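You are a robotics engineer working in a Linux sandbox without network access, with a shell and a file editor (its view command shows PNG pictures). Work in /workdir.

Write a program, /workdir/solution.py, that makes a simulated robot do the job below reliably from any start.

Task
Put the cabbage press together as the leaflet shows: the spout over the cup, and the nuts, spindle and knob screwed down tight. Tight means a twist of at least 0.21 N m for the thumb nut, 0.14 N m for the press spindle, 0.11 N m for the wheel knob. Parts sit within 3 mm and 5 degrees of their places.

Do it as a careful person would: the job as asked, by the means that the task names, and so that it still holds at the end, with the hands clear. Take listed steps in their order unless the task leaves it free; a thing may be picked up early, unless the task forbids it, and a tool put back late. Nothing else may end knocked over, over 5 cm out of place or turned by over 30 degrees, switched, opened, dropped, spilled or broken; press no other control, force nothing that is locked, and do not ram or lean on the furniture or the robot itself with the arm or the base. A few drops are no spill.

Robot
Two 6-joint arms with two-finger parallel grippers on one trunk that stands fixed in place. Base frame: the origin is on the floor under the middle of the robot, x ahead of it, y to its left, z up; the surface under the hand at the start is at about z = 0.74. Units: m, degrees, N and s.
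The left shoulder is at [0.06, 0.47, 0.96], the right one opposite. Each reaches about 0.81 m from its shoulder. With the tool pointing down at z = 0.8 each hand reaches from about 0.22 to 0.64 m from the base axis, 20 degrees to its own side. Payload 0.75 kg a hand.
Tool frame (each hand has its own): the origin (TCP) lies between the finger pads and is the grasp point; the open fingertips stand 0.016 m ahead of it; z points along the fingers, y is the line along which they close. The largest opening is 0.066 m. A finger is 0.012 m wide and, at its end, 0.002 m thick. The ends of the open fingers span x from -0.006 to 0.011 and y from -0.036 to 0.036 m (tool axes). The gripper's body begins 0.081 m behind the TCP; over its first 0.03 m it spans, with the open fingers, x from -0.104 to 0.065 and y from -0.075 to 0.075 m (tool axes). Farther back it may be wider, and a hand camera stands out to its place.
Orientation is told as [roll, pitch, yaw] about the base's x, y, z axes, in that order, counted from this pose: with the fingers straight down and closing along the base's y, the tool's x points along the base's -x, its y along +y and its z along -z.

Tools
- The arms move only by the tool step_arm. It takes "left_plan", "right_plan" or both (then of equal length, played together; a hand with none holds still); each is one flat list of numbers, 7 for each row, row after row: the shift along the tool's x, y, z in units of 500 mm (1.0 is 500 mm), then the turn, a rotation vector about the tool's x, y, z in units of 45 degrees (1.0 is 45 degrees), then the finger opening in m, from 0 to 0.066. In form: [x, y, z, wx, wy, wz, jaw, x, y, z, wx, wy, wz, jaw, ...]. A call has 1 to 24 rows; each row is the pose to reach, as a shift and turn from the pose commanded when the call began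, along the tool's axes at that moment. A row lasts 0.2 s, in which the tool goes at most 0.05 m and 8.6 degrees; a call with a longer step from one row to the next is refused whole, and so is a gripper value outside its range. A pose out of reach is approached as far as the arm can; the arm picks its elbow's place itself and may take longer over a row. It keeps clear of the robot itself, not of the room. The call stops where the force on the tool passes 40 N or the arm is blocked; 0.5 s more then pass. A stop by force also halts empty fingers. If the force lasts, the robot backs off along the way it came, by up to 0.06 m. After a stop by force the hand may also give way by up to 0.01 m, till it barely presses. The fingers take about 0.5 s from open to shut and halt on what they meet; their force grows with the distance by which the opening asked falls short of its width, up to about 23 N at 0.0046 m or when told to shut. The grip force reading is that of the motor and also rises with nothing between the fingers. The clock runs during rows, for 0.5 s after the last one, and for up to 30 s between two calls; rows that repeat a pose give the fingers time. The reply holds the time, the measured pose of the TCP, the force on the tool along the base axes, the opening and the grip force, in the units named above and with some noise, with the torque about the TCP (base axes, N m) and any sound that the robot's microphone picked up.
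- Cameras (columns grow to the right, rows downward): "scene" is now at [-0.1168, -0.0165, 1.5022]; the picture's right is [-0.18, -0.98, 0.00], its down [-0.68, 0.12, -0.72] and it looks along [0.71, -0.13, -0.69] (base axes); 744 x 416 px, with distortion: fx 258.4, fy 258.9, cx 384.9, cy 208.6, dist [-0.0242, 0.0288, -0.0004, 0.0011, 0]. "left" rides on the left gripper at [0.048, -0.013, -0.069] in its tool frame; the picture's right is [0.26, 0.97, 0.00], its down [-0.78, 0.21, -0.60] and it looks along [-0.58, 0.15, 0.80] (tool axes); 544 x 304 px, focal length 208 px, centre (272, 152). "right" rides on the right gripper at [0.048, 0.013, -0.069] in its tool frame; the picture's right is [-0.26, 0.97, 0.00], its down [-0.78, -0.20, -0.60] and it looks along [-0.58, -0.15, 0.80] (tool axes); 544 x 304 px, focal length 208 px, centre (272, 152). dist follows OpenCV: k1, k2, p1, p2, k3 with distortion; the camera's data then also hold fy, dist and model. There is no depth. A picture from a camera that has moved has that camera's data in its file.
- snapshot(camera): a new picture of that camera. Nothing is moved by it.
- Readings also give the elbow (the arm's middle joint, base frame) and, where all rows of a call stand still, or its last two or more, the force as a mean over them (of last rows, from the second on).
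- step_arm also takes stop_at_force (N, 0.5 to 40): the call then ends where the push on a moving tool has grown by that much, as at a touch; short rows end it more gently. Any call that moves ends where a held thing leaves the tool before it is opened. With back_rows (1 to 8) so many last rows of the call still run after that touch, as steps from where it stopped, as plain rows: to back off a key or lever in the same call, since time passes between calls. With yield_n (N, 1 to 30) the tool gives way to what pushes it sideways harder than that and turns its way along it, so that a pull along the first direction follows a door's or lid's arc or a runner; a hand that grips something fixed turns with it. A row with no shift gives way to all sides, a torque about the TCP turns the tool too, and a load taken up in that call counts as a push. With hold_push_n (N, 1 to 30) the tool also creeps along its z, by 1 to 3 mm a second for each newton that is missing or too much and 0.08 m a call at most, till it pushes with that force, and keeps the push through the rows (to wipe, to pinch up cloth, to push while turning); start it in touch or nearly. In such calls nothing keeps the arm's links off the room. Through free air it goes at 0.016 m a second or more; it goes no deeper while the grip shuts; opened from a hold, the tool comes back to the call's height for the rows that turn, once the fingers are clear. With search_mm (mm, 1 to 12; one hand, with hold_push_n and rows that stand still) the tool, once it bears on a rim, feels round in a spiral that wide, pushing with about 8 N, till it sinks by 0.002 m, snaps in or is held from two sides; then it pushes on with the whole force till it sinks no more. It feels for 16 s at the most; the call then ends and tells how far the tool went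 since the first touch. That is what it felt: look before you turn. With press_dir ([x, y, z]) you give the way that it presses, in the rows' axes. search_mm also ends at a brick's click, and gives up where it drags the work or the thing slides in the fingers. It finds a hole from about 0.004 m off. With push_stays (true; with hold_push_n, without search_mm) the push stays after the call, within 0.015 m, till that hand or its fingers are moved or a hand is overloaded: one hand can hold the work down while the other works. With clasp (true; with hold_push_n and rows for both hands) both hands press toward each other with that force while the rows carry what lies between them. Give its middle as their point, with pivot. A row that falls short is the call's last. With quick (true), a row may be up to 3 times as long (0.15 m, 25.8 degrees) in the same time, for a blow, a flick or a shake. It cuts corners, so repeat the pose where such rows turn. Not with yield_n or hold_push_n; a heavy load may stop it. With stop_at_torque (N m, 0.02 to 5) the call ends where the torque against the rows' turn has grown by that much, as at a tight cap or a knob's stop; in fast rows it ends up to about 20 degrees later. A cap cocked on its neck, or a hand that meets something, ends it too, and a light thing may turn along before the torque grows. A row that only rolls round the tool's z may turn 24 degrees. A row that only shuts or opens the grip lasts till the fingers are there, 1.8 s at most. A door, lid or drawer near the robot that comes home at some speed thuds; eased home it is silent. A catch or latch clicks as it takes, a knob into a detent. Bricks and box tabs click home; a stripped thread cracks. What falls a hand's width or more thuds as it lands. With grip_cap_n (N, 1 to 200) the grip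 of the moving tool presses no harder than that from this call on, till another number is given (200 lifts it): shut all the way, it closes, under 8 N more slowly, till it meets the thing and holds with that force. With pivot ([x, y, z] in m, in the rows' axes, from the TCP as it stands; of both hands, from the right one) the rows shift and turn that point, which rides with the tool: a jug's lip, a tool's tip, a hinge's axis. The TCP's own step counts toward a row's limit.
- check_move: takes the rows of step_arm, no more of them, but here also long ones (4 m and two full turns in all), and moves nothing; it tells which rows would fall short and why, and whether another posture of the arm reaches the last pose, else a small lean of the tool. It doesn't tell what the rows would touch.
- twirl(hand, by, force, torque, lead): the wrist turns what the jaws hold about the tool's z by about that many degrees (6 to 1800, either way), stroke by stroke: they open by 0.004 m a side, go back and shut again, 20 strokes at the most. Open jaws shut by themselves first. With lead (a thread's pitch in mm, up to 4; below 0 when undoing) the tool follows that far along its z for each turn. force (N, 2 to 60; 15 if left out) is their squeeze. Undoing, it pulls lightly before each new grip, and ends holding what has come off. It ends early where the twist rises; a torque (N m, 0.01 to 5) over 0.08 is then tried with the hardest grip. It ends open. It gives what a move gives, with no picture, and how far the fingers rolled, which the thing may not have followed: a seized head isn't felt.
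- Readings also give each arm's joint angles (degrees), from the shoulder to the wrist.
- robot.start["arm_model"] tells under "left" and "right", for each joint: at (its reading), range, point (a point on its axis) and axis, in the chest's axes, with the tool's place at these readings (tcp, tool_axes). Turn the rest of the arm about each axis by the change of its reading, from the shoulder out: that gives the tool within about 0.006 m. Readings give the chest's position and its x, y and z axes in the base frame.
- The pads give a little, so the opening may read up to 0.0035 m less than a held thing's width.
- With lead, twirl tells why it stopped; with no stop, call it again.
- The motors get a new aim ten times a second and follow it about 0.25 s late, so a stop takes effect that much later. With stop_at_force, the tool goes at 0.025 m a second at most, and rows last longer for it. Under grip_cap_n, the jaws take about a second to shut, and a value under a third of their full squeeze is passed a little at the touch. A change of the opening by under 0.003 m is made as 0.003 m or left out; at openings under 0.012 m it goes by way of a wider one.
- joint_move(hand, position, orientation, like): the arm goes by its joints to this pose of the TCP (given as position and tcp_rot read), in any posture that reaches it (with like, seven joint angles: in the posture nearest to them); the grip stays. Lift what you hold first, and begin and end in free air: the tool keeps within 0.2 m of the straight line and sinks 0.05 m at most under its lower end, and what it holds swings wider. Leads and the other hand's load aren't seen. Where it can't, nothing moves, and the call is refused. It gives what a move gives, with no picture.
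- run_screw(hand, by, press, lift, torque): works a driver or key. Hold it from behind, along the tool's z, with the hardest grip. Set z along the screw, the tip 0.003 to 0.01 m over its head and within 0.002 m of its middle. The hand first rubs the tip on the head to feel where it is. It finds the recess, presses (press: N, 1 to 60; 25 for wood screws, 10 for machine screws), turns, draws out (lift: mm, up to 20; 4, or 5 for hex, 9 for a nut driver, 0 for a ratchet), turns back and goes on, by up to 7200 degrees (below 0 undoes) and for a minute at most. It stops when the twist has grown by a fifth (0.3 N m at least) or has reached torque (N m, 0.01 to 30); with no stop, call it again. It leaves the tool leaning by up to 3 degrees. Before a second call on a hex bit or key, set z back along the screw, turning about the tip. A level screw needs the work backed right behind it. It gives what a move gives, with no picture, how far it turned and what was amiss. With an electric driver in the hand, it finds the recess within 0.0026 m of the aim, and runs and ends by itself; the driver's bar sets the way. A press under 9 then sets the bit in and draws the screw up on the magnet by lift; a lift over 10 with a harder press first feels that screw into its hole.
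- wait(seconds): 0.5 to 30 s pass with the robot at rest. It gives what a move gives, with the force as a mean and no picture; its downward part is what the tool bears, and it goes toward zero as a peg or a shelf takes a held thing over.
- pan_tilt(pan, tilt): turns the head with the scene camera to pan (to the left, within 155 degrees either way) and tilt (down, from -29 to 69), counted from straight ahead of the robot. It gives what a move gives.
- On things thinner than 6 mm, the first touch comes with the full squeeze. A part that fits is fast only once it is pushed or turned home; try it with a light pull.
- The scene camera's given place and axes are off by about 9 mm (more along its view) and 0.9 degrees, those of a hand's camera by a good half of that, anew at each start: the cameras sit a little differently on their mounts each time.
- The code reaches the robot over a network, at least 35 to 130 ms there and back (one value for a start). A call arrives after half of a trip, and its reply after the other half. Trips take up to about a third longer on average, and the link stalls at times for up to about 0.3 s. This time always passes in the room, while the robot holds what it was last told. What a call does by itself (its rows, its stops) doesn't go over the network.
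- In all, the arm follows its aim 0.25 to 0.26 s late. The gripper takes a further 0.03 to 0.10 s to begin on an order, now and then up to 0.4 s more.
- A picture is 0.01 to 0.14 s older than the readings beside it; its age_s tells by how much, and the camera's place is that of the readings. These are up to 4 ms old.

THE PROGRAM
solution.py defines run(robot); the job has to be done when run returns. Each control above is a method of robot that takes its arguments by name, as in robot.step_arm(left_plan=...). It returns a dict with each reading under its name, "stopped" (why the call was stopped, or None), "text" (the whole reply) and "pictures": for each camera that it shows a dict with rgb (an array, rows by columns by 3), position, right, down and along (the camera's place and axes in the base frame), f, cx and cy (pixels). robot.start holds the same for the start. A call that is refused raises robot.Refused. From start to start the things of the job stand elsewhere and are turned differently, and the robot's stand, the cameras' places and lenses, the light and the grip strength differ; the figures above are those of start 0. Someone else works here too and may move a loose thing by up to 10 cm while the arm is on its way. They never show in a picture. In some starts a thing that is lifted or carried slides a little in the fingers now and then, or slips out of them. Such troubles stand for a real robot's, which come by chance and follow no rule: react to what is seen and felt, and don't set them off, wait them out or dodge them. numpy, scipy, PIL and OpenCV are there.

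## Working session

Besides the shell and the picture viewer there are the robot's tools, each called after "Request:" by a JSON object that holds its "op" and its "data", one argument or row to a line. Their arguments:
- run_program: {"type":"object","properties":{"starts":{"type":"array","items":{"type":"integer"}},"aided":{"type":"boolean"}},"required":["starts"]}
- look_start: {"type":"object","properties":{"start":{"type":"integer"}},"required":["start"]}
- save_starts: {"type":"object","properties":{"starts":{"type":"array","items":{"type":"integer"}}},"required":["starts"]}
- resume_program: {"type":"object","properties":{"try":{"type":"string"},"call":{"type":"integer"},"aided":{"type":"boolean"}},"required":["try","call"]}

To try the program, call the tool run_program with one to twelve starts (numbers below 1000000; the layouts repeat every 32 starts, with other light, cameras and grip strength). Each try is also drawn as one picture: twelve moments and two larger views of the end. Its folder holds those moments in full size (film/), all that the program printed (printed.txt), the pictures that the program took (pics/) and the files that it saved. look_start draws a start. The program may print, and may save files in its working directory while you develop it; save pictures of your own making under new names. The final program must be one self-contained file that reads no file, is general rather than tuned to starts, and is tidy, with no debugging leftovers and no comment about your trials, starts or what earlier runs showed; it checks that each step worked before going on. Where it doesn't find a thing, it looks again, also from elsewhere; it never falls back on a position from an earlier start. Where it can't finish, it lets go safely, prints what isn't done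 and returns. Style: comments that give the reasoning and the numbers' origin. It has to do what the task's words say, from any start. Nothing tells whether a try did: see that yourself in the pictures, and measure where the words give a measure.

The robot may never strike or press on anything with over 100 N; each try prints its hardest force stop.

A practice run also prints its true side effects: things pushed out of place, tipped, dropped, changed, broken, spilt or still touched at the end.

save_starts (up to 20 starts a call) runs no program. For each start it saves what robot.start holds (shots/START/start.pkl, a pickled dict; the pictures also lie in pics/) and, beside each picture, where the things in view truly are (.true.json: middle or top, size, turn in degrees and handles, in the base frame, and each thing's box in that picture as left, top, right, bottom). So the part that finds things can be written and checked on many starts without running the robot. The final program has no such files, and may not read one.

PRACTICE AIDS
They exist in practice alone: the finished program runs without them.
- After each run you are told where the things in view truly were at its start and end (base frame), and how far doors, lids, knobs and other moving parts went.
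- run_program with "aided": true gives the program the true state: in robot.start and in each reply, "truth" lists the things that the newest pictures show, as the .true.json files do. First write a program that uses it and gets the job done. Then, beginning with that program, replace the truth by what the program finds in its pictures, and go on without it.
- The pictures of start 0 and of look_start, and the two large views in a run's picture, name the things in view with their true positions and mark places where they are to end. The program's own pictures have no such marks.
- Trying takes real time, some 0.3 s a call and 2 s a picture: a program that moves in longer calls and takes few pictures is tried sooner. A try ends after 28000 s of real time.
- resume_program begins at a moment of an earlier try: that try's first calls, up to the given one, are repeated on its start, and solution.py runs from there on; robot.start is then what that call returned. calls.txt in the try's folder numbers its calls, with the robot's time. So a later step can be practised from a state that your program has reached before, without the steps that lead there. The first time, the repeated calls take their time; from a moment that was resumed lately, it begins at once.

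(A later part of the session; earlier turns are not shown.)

```bash
cd /workdir; wc -l src/*.py; cat src/h_arms.py
```

```text
   217 src/a_geometry.py
    84 src/b_chain.py
   212 src/c_pictures.py
   109 src/d_shapes.py
   179 src/e_world.py
   107 src/f_sight.py
   166 src/g2_plans.py
   345 src/g3_bench.py
    64 src/g_room.py
   265 src/h_arms.py
   125 src/i_eyes.py
   299 src/j_skills.py
   125 src/k_screws.py
   403 src/m_search.py
   195 src/n_job.py
  2895 total
from g3_bench import *

# ----------------------------------------------------------------------------
# Moving the arms. Poses are true poses; the joint offsets are taken out on the way to the robot.
# ----------------------------------------------------------------------------

# Measured as command less reading over many moves: the arm's weight bends each joint by this much
# for each metre of its lever, and friction holds it behind by a fixed angle and a share of that bend.
GIVE = np.array([0, 2.2, 2.05, 8, 6, 0]) * DEG
SOFTNESS = np.array([0.62, 0.24, 0.21, 0.9, 0.67, 0.9]) * DEG          # and each N m of torque by this much
FRICTION, LOADED_FRICTION = np.array([0.29, 0.11, 0.14, 0.12, 0.12, 0.5]) * DEG, 0.55
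# The heavier parts, in units of the arm's weight, which is about 9 N.
WEIGHT = dict(beam=0.5, pan=0.3, sleeve=0.15, plunger=0.15, basket=0.15, wheel=0.15, spindle=0.1)
PARK = {hand: pose((0.29, side * 0.40, 1.06), FINGERS_DOWN) for hand, side in zip(HANDS, (1, -1))}


class Trouble(Exception):
    """A step did not work out."""


def sag(hand, q, load):
    """How far the commands must lie off a posture to bear the arm, whose weight acts about 5 cm beyond the wrist, and a load."""
    *_, bent, tool = links(hand, q[..., None, :] + 1e-4 * np.eye(7, 6, -1))
    height = bent[..., 2, 3] + 0.05 * bent[..., 2, 2] + load * tool[..., 2, 3]
    return GIVE * (height[..., 1:] - height[..., :1]) / 1e-4


def lifted(hand, T, height, inward):
    """The joints for the pose raised to a height and drawn toward the shoulder, farther if reach asks for it."""
    way = unit((SHOULDER[hand] - T[:3, 3]) * [1, 1, 0])
    trials = shifted(T, max(height - T[2, 3], 0) * EZ + np.outer(inward + np.arange(0, 0.1, 0.005), way))
    q, spare = joints_for(hand, trials)
    return np.clip(q[np.argmax(spare > 4 * MM)], JOINT_LOW, JOINT_HIGH)


def paced(hand, corners):
    """Postures for the rows along a joint path: rounded at its corners and slow at both ends."""
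    fine = np.vstack([np.linspace(a, b, 60, endpoint=False) for a, b in zip(corners, corners[1:])] + [corners[-1:]])
    T = tool_at(hand, fine)
    shift = np.linalg.norm(np.diff(T[:, :3, 3], axis=0), axis=1)
    swing = np.arccos(np.clip((np.einsum('nij,nij->n', T[1:, :3, :3], T[:-1, :3, :3]) - 1) / 2, -1, 1))
    gone = np.r_[0, np.cumsum(shift)]
    stride = np.minimum(0.044, 0.014 + 0.4 * np.minimum(gone, gone[-1] - gone))[1:]
    clock = np.r_[0, np.cumsum(np.maximum(shift / stride, swing / (7.8 * DEG)) + 1e-9)]
    ticks = np.linspace(0, clock[-1], int(np.ceil(clock[-1])) + 1)
    q = np.stack([np.interp(ticks, clock, joint) for joint in fine.T], -1)
    q[1:-1] = (q[:-2] + 2 * q[1:-1] + q[2:]) / 4
    return q


class Arms:
    def __init__(self, robot, world):
        self.robot, self.world, self.reading = robot, world, robot.start
        self.bias, self.roughness = ({hand: np.full(6, first) for hand in HANDS} for first in (0.0, 1.0))
        self.aim = {hand: self.command(hand, world.joints[hand]) for hand in HANDS}   # as last commanded
        self.jaw, self.adrift = dict.fromkeys(HANDS, WIDE), set(HANDS)

    def call(self, control, **arguments):
        self.reading = getattr(self.robot, control)(**arguments)
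        self.world.update(self.reading)
        note_call(self, control, arguments)  #dev
        return self.reading

    def reading_for(self, hand, T):
        """What the joints read when the tool truly lies at T."""
        return joints_for(hand, nudged(T, -self.world.slop[hand]))[0] - self.world.offsets[hand]

    def sag(self, hand, q):
        return sag(hand, q, WEIGHT.get(kind_of(self.world.held(hand) or 'nothing'), 0)) + self.bias[hand]

    def friction(self, hand, q):
        return self.roughness[hand] * (FRICTION + LOADED_FRICTION * np.abs(self.sag(hand, q) - self.bias[hand]))

    def command(self, hand, q, lead=0):
        """The pose to command so that the joints read q, with their commands ahead of them by lead."""
        return tool_at(hand, q + self.sag(hand, q) + lead)

    def play(self, tracks, **options):
        """Command a list of poses for one hand or both; returns why it was stopped, or None."""
        for first in range(0, len(next(iter(tracks.values()))), 24):
            plans = {}
            for hand, track in tracks.items():
                steps = [inverse(self.aim[hand]) @ T for T in track[first:first + 24]]
                rows = [[*S[:3, 3] / 0.5, *turn_of(S) / (45 * DEG), self.jaw[hand]] for S in steps]
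                plans[hand + '_plan'] = np.ravel(rows).tolist()
            reading = self.call('step_arm', **plans, **options)
            stopped = reading['stopped'] or ('out of reach' if 'out of reach' in reading['text'] else None)
            for hand, track in tracks.items():
                self.aim[hand] = track[first:first + 24][-1]
                if stopped or 'hold_push_n' in options:
                    self.lose_aim(hand)
                if stopped and 'left the tool' in stopped and self.world.held(hand):
                    self.world.drop(self.world.held(hand))
            note_aim(self)  #dev
            if stopped:
                return stopped
        return None

    def lose_aim(self, hand):
        """The robot has changed the commanded pose by itself, so that it is only roughly known."""
        reset = 'the measured one' in self.reading['text']
        self.aim[hand] = read_pose(self.reading, hand) if reset else self.command(hand, self.world.joints[hand])
        self.adrift.add(hand)

    def regain_aim(self, hand):
        """Rows count from the commanded pose, so it has to be known: a joint move on the spot sets it."""
        if hand in self.adrift:
            self.aim[hand] = T = self.command(hand, self.world.joints[hand])
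            self.call('joint_move', hand=hand, position=T[:3, 3].tolist(), like=list(self.reading[hand + '_joint angles']),
                      orientation=Rotation.from_matrix(T[:3, :3] @ FINGERS_DOWN).as_euler('xyz', degrees=True).tolist())
            self.adrift.remove(hand)

    def line(self, hand, goal, stride=0.04, count=1, start=None):
        """Poses on the straight way from the commanded one to a goal."""
        start = self.aim[hand] if start is None else start
        step = step_between(start, goal)
        count = int(np.ceil(max(size(step[:3]) / stride, size(step[3:]) / (7 * DEG), count)))
        return [nudged(start, step * (k + 1) / count) for k in range(count)]

    def grip(self, hand, opening, **options):
        self.jaw[hand] = float(np.clip(opening, 0, WIDE))
        self.play({hand: [self.aim[hand]]}, **options)

    def load(self, hand):
        name = self.world.held(hand)
        return None if name is None else moved(self.world.poses[name], SKIN[kind_of(name)])

    def cloud(self, hand):
        return arm_cloud(hand, self.world.posture(hand), self.world.opening[hand], self.load(hand))

    def route(self, hand, goal, other):
        """Postures on a free way to the goal: direct if there is room, else over the top."""
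        room, here = Room(self.world, hand, other=other), self.world.at(hand)
        first, last = self.world.posture(hand), joints_for(hand, goal)[0]
        opening = max(self.world.opening[hand], self.jaw[hand])
        ways = [[first, last]] + [[first, lifted(hand, here, z, inward), lifted(hand, goal, z, inward), last]
                                  for inward in (0, 0.07, 0.15) for z in (0.84, 0.89, 0.94, 0.99, 1.04, 1.09, 1.14)]
        best = -np.inf, None
        for q in sorted((paced(hand, way) for way in ways), key=len):
            fine = np.stack([q[:-1], (q[:-1] + q[1:]) / 2], 1).reshape(-1, 6)
            fine = np.vstack([fine, q[-1:]])
            gaps, places = room.gaps(arm_cloud(hand, fine, opening, self.load(hand))), tool_at(hand, fine)[:, :3, 3]
            # Under way the arm cuts corners and wants 2 cm; near the ends it has what the ends have.
            away = [np.linalg.norm(places - places[k], axis=1) for k in (0, -1)]
            wanted = np.minimum(np.minimum(gaps[0] + 0.15 * away[0], max(gaps[-1], 0) + 0.15 * away[1]) - 2 * MM, 0.02)
            best = max(best, (float((gaps - wanted).min()), q), key=lambda pair: pair[0])
            if best[0] >= 0:
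                break
        return best

    def travel(self, hand, goal):
        """Go to a pose through free air; the other arm is parked first if it is in the way."""
        other = OTHER[hand]
        self.regain_aim(hand)
        spare, q = self.route(hand, goal, self.cloud(other))
        if goal is not PARK[hand] and not self.world.held(other):
            near = Room(self.world, hand, {}, self.cloud(other), floor=False)
            if near.around(goal, self.jaw[hand], self.load(hand)) < 0.03 or spare < min(self.route(hand, goal, None)[0], 0):
                self.travel(other, PARK[other])
                spare, q = self.route(hand, goal, self.cloud(other))
        note('travel', hand, goal[:3, 3], 'spare', round(spare / MM, 1), 'rows', len(q))  #dev
        if spare < -8 * MM:
            raise Trouble(f'no free way for the {hand} arm')
        q, track = np.vstack([q[:-1] - self.world.offsets[hand], self.reading_for(hand, goal)]), []
        ways = np.tanh(np.diff(q, axis=0) / (0.2 * DEG))
        for T in self.command(hand, q[1:], self.friction(hand, q[1:]) * ways):
            track += self.line(hand, T, 0.049, start=track[-1] if track else None)
        stopped = self.play({hand: track})
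        if stopped:
            raise Trouble(f'the {hand} arm was stopped: {stopped}')
        self.learn(hand, ways[-1])

    def lead(self, hand):
        """How far the joints' commands now lie ahead of them, beyond what is reckoned with."""
        q = self.world.joints[hand]
        return joints_for(hand, self.aim[hand])[0] - self.sag(hand, q) - q

    def learn(self, hand, way):
        """After a move through free air, the lead that was not foreseen corrects the sag and the friction."""
        lead, friction = self.lead(hand), self.friction(hand, self.world.joints[hand])
        way = np.where(np.abs(way) > 0.9, np.sign(way), np.sign(lead) * (np.abs(lead) > friction))
        excess = np.abs(way) * lead - way * friction
        self.bias[hand] = np.clip(self.bias[hand] + 0.55 * excess, -2 * DEG, 2 * DEG)
        self.roughness[hand] = np.clip(self.roughness[hand] * (1 + 0.2 * np.clip(way * excess / friction, -1, 1)), 0.6, 1.8)

    def urge(self, hand, change):
        """The lead for that change. Joints that are to stay get little, so that their friction holds them."""
        friction = self.friction(hand, self.world.joints[hand])
        return np.where(np.abs(change) > 0.05 * DEG, np.sign(change) * friction, np.clip(self.lead(hand), -0.4 * friction, 0.4 * friction))

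    def straight(self, hand, goal, stride):
        """The commands for a straight way to a near pose."""
        q, end = self.world.joints[hand], self.reading_for(hand, goal)
        lead = self.urge(hand, end - q)
        track = self.line(hand, self.command(hand, end, lead), stride, start=self.command(hand, q, lead))
        return self.line(hand, track[0], 0.049) + track[1:]

    def glide(self, hand, goal, stride=0.012, free=False, **options):
        """Go straight to a near pose; free tells that nothing is touched there."""
        before = self.world.joints[hand]
        stopped = self.play({hand: self.straight(hand, goal, stride)}, **options)
        if free and stopped:
            raise Trouble(f'the {hand} hand was stopped: {stopped}')
        if free:
            self.learn(hand, np.tanh((self.world.joints[hand] - before) / (0.25 * DEG)))
        return stopped

    def relax(self, *hands):
        """Command the arms to where they are, so that they push on nothing."""
        goals = {hand: self.command(hand, self.world.joints[hand]) for hand in hands}
        count = max(len(self.line(hand, goals[hand])) for hand in hands)
        self.play({hand: self.line(hand, goals[hand], count=count) for hand in hands})

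    def haul(self, goals, force):
        """Lead both hands to their goals, commanded so far ahead that each pulls with that force."""
        commands = {}
        for hand, T in goals.items():
            q = self.reading_for(hand, T)
            J = jacobian(hand, q)
            turning = np.tanh(np.linalg.solve(J, np.r_[unit(force[:2]), 0, 0, 0, 0]) / 0.3)
            commands[hand] = self.command(hand, q, self.friction(hand, q) * turning + SOFTNESS * (force @ J[:3]))
        count = max(len(self.line(hand, commands[hand], 0.008)) for hand in HANDS)
        return self.play({hand: self.line(hand, commands[hand], count=count) for hand in HANDS})

    def inch(self, hand, point, shifts, joints=(1, 1, 0, 0, 1, 0)):
        """Changes of only some joints that shift a point of the tool about that far. The elbow sticks most."""
        tool = self.world.at(hand)
        J = (passed_on(tool, pose(carry(tool, point))) @ jacobian(hand, self.world.posture(hand)))[:3] * joints
        return shifts @ np.linalg.solve(J @ J.T + 0.02 ** 2 * np.eye(3), J)

    def shift_joints(self, hand, change, stride=0.012, **options):
        return self.glide(hand, nudged(tool_at(hand, self.world.posture(hand) + change), self.world.slop[hand]), stride, **options)

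    def dip(self, hand, point, depth, **options):
        """Lower the tool by the shoulder alone. Near the shoulder's height that is straight down, and no other joint comes unstuck."""
        level = abs(carry(self.world.at(hand), point)[2] - SHOULDER[hand][2]) < 0.1
        return self.shift_joints(hand, self.inch(hand, point, -depth * EZ, (0, 1, 0, 0, not level, 0)), 0.004, **options)

    def wiggle(self, hand, point, middle, radius, press, guided):
        """Lead a point of the tool about a middle and back to it, while it bears on something by that overtravel.

        To find a guide it goes once round. In a guide it jams at the sides, so there it crosses the middle
        again and again while the wrist rocks.
        """
        angles = np.linspace(0, np.pi, 22) if guided else np.linspace(0, 2.5 * np.pi, 11)
        radii, rock = (radius * np.sin(3 * angles), 1.5 * DEG * np.sin(4 * angles)) if guided else (radius, 0 * angles)
        angles = angles + self.world.random.uniform(0, 2 * np.pi)
        figure = np.pad(np.c_[radii * np.cos(angles), radii * np.sin(angles), 0 * angles], ((0, 2), (0, 0)))
        shifts = (middle - carry(self.world.at(hand), point)) * [1, 1, 0] + figure - press * EZ
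        q = self.world.joints[hand] + self.inch(hand, point, shifts) + np.outer(np.r_[rock, 0, 0], np.eye(6)[5])
        ways = np.tanh((np.diff(q, axis=0, prepend=self.world.joints[hand][None]) + [0, 0.06 * DEG, 0, 0, 0, 0]) / (0.03 * DEG))
        return self.play({hand: list(self.command(hand, q, self.friction(hand, q) * ways))})

    def settle(self, hand, goal, point=np.zeros(3), across=1.3 * MM, upward=2.5 * MM, tries=4):
        """Work against the joints' friction till a point of the tool lies where the goal pose has it."""
        for attempt in range(tries + 1):
            tool = self.world.at(hand)
            miss, turned = carry(goal, point) - carry(tool, point), size(step_between(tool, goal)[3:])
            note('   settle', hand, (miss / MM).round(1), round(turned / DEG, 1), (self.bias[hand] / DEG).round(1)[:5], self.roughness[hand].round(1)[:5])  #dev
            if attempt == tries or size(miss[:2]) < across and abs(miss[2]) < upward and turned < 1.5 * DEG:
                return miss
            if abs(miss[2]) > 6 * MM or size(miss[:2]) > 3 * MM or turned > 1.5 * DEG:
                self.glide(hand, goal, free=True)
            else:
                self.shift_joints(hand, self.inch(hand, point, miss), free=True)
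```

```bash
cd /workdir; cat src/j_skills.py
```

```text
from i_eyes import *

# ----------------------------------------------------------------------------
# Taking parts up and putting them in their places.
# ----------------------------------------------------------------------------

PRESS = 5 * MM                           # overtravel that makes the soft arm bear on a thing with about 3 N


class Carrying:
    """One part on its way in one hand."""

    def __init__(self, arms, eyes, name, hand):
        self.arms, self.eyes, self.world, self.name, self.hand = arms, eyes, arms.world, name, hand
        self.cameras, self.parent, self.target = [hand], None, None

    def check(self, stopped, doing):
        if stopped:
            raise Trouble(f'{doing} the {self.name}: {stopped}')

    def approach(self, move):
        """Bring the open fingers round the part."""
        arms, world, name, hand = self.arms, self.world, self.name, self.hand
        arms.jaw[hand] = min(move.width + AIR, WIDE)
        planned = world.at(name)
        arms.travel(hand, backed_off(planned @ move.grip))
        for distance in (0.02, 0):
            if not self.eyes.look(hand, name):
                world.drop(name)
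                raise Trouble(f'the {name} is not where it was')
            if planned[:3, 2] @ world.at(name)[:3, 2] < np.cos(25 * DEG):
                raise Trouble(f'the {name} lies otherwise than it seemed')
            arms.settle(hand, backed_off(world.at(name) @ move.grip, distance), across=1.5 * MM, tries=2 if distance else 4)
        self.eyes.look(hand, name)

    def shut(self, move):
        world, name = self.world, self.name
        self.arms.grip(self.hand, 0)
        opening = world.opening[self.hand] + 1 * MM      # the pads give
        if abs(opening - move.width) < 3.5 * MM:
            return
        if name != 'spindle' or abs(opening - SHANK * MM) > 2 * MM or lean_of(world.at(name)) < 20 * DEG:
            world.drop(name)
            raise Trouble(f'the grip on the {name} is {opening / MM:.0f} mm wide')
        tool, T = world.at(self.hand), world.at(name)    # it has turned on the table till its shank lies square between the pads
        angle = wrap(2 * (np.arctan2(*tool[1::-1, 1]) + np.pi / 2 - np.arctan2(*T[1::-1, 2]))) / 2
        pads = pose(carry(tool, 0.012 * EZ))
        world.loosen(name, doubt(np.array([4, 4, 1]), 3), step_between(T, pads @ pose(axes=about(2, angle)) @ inverse(pads) @ T))

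    def take(self, move, rise):
        """Grip the part and lift it straight up. A curved wall turns till it lies square between the pads."""
        arms, world, name, hand = self.arms, self.world, self.name, self.hand
        self.approach(move)
        self.shut(move)
        world.attach(name, hand)
        world.loosen(name, world.play(name, (0.7, 2, 0.7), (1, 1.5, 1), 4 * (kind_of(name) in BY_WALL)))
        self.check(arms.glide(hand, shifted(world.at(hand), rise * EZ)), 'lifting')
        self.eyes.look(hand, name)
        note('   in hand', (step_between(inverse(move.grip), world.poses[name]) / ([MM] * 3 + [DEG] * 3)).round(1))  #dev

    def foot(self):
        return self.world.poses[self.name][:3, 3]

    def goal(self):
        return self.world.at(self.parent) @ self.target

    def miss(self):
        """Where the part's foot is, seen from its goal."""
        return self.world.at(self.name)[:3, 3] - self.goal()[:3, 3]

    def tool_for(self, height):
        return shifted(self.goal(), height * EZ) @ inverse(self.world.poses[self.name])

    def look(self):
        for camera in self.cameras:
            self.eyes.look_at_press(camera, self.name) if self.parent else self.eyes.look(camera, self.name)
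        note('   AT', self.name, (self.miss() / MM).round(1), 'lean', (self.world.at(self.name)[:2, 2] / DEG).round(1)); truth_of(kind_of(self.name))  #dev

    def arrive(self, stop, parent):
        """Carry the part to above the stop's best pose for it."""
        world, goal = self.world, best_goal(stop, self.hand)
        if goal is None:
            raise Trouble(f'the {self.name} lies badly in the hand')
        self.parent, self.target = parent, inverse(world.at(parent)) @ goal
        self.arms.travel(self.hand, self.tool_for(stop.rise))
        world.loosen(self.name, world.play(self.name, (0.3, 0.1, 0.3), (0.7, 0.7, 0.3)))

    def call_watcher(self, height):
        """The other hand's camera comes to see the guide from the side."""
        if len(self.cameras) == 1 and self.eyes.face(OTHER[self.hand], self.goal()[:3, 3] + height * EZ, 0.2, 55 * DEG):
            self.cameras.append(OTHER[self.hand])

    def line_up(self, height):
        """Bring the part over its guide, by what the cameras see."""
        for above, across in ((12 * MM, 2 * MM), (5 * MM, 1 * MM)):
            self.look()
            if self.miss()[2] > height + above - 4 * MM or above < 6 * MM:
                self.arms.settle(self.hand, self.tool_for(height + above), self.foot(), across, upward=3 * MM)

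    def bear_down(self, height, within, guided=False):
        """Lower the part to that height, and wiggle it while it is held up. True if it got there."""
        arms = self.arms
        self.check(arms.dip(self.hand, self.foot(), self.miss()[2] - height + PRESS), 'lowering')
        for radius in (2.5, 4, 6) if guided else (1.2, 2.2, 3.2):
            note('   DOWN', self.name, (self.miss() / MM).round(1), 'wanted', round(height / MM, 1))  #dev
            if self.miss()[2] < height + within:
                break
            self.check(arms.wiggle(self.hand, self.foot(), self.goal()[:3, 3], radius * MM, PRESS + 1 * MM, guided), 'wiggling')
        self.world.loosen(self.name, self.world.play(self.name, (0.5, 0.1, 0.5), (0.5, 1, 0.3)))
        self.look()
        return self.miss()[2] < height + within

    def enter(self, entry):
        """Get the part into the guide that begins that far over its goal."""
        depth = min(entry, 4 * MM)
        for _ in range(4):
            self.line_up(entry)
            if self.bear_down(entry - depth, 2 * MM) and size(self.miss()[:2]) < 2.5 * MM:
                return
            self.check(self.arms.dip(self.hand, self.foot(), -0.008), 'lifting')
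            self.call_watcher(entry)
        raise Trouble(f'the {self.name} does not go in')

    def sink(self):
        """Lower the part along its guide, by stretches short enough that a jam stays gentle."""
        for _ in range(9):
            left = self.miss()[2]
            if left < 10 * MM:
                break
            wanted = max(left - 0.035, 5 * MM)
            self.check(self.arms.glide(self.hand, self.tool_for(wanted), 0.008), 'lowering')
            jammed = self.miss()[2] > wanted + 8 * MM and not self.bear_down(self.miss()[2] - 4 * MM, 1.5 * MM, guided=True)
            if jammed and kind_of(self.name) == 'sleeve' and self.miss()[2] < 0.07:
                return                   # only the hand's push to the side holds it up; let go, it slips the rest of the way
        if self.miss()[2] > 2 * MM and not self.bear_down(0, 3 * MM) and self.miss()[2] > 8 * MM:
            raise Trouble(f'the {self.name} does not go all the way down')

    def release(self):
        arms, world, hand = self.arms, self.world, self.hand
        arms.relax(hand)                 # a push that is left would jerk the opening fingers
        world.attach(self.name, None)
        arms.grip(hand, world.opening[hand] + AIR + 1 * MM)
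        world.loosen(self.name, doubt(1, 1.5))
        self.check(arms.glide(hand, backed_off(world.at(hand))), 'leaving')

    def build_in(self, watched):
        """Put the part on its seat in the press."""
        world, name, entry = self.world, self.name, SEATS[self.name].entry * MM
        self.arrive(seat_stop(world, name), 'base')
        if watched:
            self.call_watcher(entry)
        self.enter(entry)
        self.sink()
        self.release()
        if entry > 8 * MM:               # a long guide holds the part on its axis, however it has turned in the fingers
            slipped = self.miss()[2] * (self.miss()[2] > 10 * MM)
            world.loosen(name, doubt(np.array([3, 3, 1]), 3), -slipped * np.eye(6)[2])
            upright = pose(self.goal()[:3, 3], about(2, yaw_of(world.at(name))))
            world.assume(name, 'base', upright, np.eye(6)[[0, 1, 3, 4]], (1 * MM, 1 * MM, 1 * DEG, 1 * DEG))

    def lay_down(self, stop):
        """Put the part on the table."""
        self.arrive(stop, None)
        self.look()
        self.arms.settle(self.hand, self.tool_for(8 * MM), self.foot(), across=4 * MM, upward=3 * MM, tries=2)
        self.check(self.arms.glide(self.hand, self.tool_for(-PRESS), 0.004), 'lowering')
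        self.release()
        self.world.assume(self.name, None, self.goal(), np.eye(6)[2:5], (0.3 * MM, 0.3 * DEG, 0.3 * DEG))
        if lean_of(self.goal()) > 20 * DEG:
            self.world.suspect(self.name)
        self.look()


class Aiming:
    """The pan, which turns freely on the pedestal, is turned there till its spout points at the cup."""

    def __init__(self, arms, eyes, name):
        self.arms, self.eyes, self.world, self.name = arms, eyes, arms.world, name

    def measure(self):
        """By what angle the pan has yet to be turned."""
        world, name = self.world, self.name
        hands = sorted(HANDS, key=lambda hand: range_to(hand, world.at(name)[:3, 3]))
        if not any(self.eyes.find_mouth(hand) for hand in hands):
            hand = first_of(hand for hand in hands if self.eyes.face(hand, world.at(name)[:3, 3], 0.22, 15 * DEG))
            if hand:
                world.recast(name, self.eyes.spun(hand, self.eyes.picture(hand), name, world.at(name)))
            raise Trouble('the spout does not show where it should')
        note('   SPOUT', round(wrap(yaw_of(seats(name, world.at('base'))[0]) - yaw_of(world.at(name))) / DEG, 1)); truth_of('pan', 'base')  #dev
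        return wrap(yaw_of(seats(name, world.at('base'))[0]) - yaw_of(world.at(name)))

    def turn(self, angle):
        """Grip the wall and lead it about the pan's axis."""
        arms, world, name = self.arms, self.world, self.name
        move = best_move(Stop(world, name, world.at(name)), seat_stop(world, name))
        if move is None:
            raise Trouble(f'no hand gets at the {name} to turn it')
        carrying, hand = Carrying(arms, self.eyes, name, move.hand), move.hand
        carrying.approach(move)
        axis, start = pose(world.at(name)[:3, 3]), world.at(hand)
        carrying.shut(move)
        goal = axis @ pose(axes=about(2, angle)) @ inverse(axis) @ start
        along = unit((goal - start)[:3, 3])
        for _ in range(3):
            short = (goal - world.at(hand))[:3, 3] @ along
            note('   TURN', round(angle / DEG, 1), 'short', round(short / MM, 1))  #dev
            if short < 0.8 * MM:
                break
            carrying.check(arms.glide(hand, goal, 0.003), 'turning')
        world.loosen(name, doubt(0, 3 * EZ), angle * np.eye(6)[5])
        carrying.release()

    def run(self):
        angle = self.measure()
        for _ in range(4):
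            if abs(angle) > 2 * DEG:
                self.turn(angle)
                angle = self.measure()
        if abs(angle) > 4 * DEG:
            raise Trouble('the spout does not point at the cup')


class Sliding:
    """The press on its way to another place, with a hand on each rod; ways are the hands' poses along it."""

    def __init__(self, arms, eyes, goal, ways):
        self.arms, self.eyes, self.world, self.goal, self.ways = arms, eyes, arms.world, goal, ways
        self.start, self.held = self.world.at('base'), {}        # held: where each hand is, from the foot of its rod

    def take_hold(self):
        arms, world = self.arms, self.world
        for hand in HANDS:
            arms.jaw[hand] = POST_OPENING
            arms.travel(hand, self.ways[hand][0] @ pose(-BACK_OFF * EZ))
            if not self.eyes.look_at_press(hand):
                raise Trouble('the press is not where it was')
        planned, self.start = self.start, world.at('base')
        for hand in HANDS:
            grip = shifted(self.ways[hand][0], post_of(hand, self.start) - post_of(hand, planned))
            arms.settle(hand, grip, across=2.5 * MM, upward=5 * MM, tries=2)
        self.set_jaws(0)
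        self.held = {hand: world.at(hand)[:3, 3] - post_of(hand, self.start) for hand in HANDS}

    def set_jaws(self, opening):
        self.arms.jaw = dict.fromkeys(HANDS, opening)
        self.arms.play({hand: [self.arms.aim[hand]] for hand in HANDS})

    def pull(self):
        """The force for each hand. As read from the arms' bend, the bare base takes 12.5 N a hand, and each part
        0.4 of its weight more. Once the nuts hold all together, the hands also bear some of the weight."""
        built = [kind_of(name) for name in self.world.parts() if self.world.parents[name] == 'base']
        lift = 5 * (built.count('nut') == 2)
        drag = 12.5 + 3.6 * sum(WEIGHT.get(kind, 0) for kind in built) - 0.8 * lift
        return 0.9 * drag * unit((self.goal - self.start)[:3, 3] * [1, 1, 0]) + lift * EZ

    def pose_at(self, hand, share):
        """Where the hand is after that share of the way."""
        way = self.ways[hand]
        post = post_of(hand, nudged(self.start, share * step_between(self.start, self.goal)))
        return pose(post + self.held[hand], nudged(way[0], share * step_between(way[0], way[-1]))[:3, :3])

    def haul(self):
        """Go by stretches of 25 mm at most. What a hand lags behind after one is added to its commands for the next."""
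        count, trims = int(np.ceil(size((self.goal - self.start)[:2, 3]) / 0.025)), np.zeros((2, 3))
        for stretch in range(1, count + 4):
            goals = [self.pose_at(hand, min(stretch / count, 1)) for hand in HANDS]
            stopped = self.arms.haul({hand: shifted(T, trim) for hand, T, trim in zip(HANDS, goals, trims)}, self.pull())
            misses = np.array([(T - self.world.at(hand))[:3, 3] * [1, 1, 0] for hand, T in zip(HANDS, goals)])
            note('   SLID', stretch, count, (misses[:, :2] / MM).round(1).tolist())  #dev
            if stopped or min(self.world.opening.values()) < 3.5 * MM:
                raise Trouble(f'sliding the press: {stopped or "a hand has lost its rod"}')
            if stretch < count:
                misses[:, 1] = misses[:, 1].mean()               # the rods' distance cannot change
                trims += np.clip(0.6 * misses, -0.015, 0.015)
            elif size(misses.mean(0)) > 4 * MM:                  # turning it on the spot would take too much force
                trims += np.clip(1.2 * misses.mean(0), -0.012, 0.012)
            else:
                break

    def let_go(self):
        arms, world = self.arms, self.world
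        arms.relax(*HANDS)
        left, right = (world.at(hand)[:3, 3] - self.held[hand] for hand in HANDS)
        now = standing(*(left + right)[:2] / 2, np.arctan2(*(left - right)[1::-1]) - np.pi / 2)
        world.loosen('base', doubt(np.array([5, 5, 0]), np.array([0, 0, 2.5])), step_between(self.start, now) * [1, 1, 0, 0, 0, 1])
        self.set_jaws(POST_OPENING)
        for hand in HANDS:
            arms.glide(hand, world.at(hand) @ pose(-BACK_OFF * EZ))

    def run(self):
        self.take_hold()
        try:
            if min(self.world.opening.values()) < 3.5 * MM:
                raise Trouble('a hand has missed its rod')
            self.haul()
        finally:
            self.let_go()
        if not [name for hand in HANDS for name in self.eyes.look_at_press(hand)]:
            raise Trouble('the press is not where the hands left it')
```

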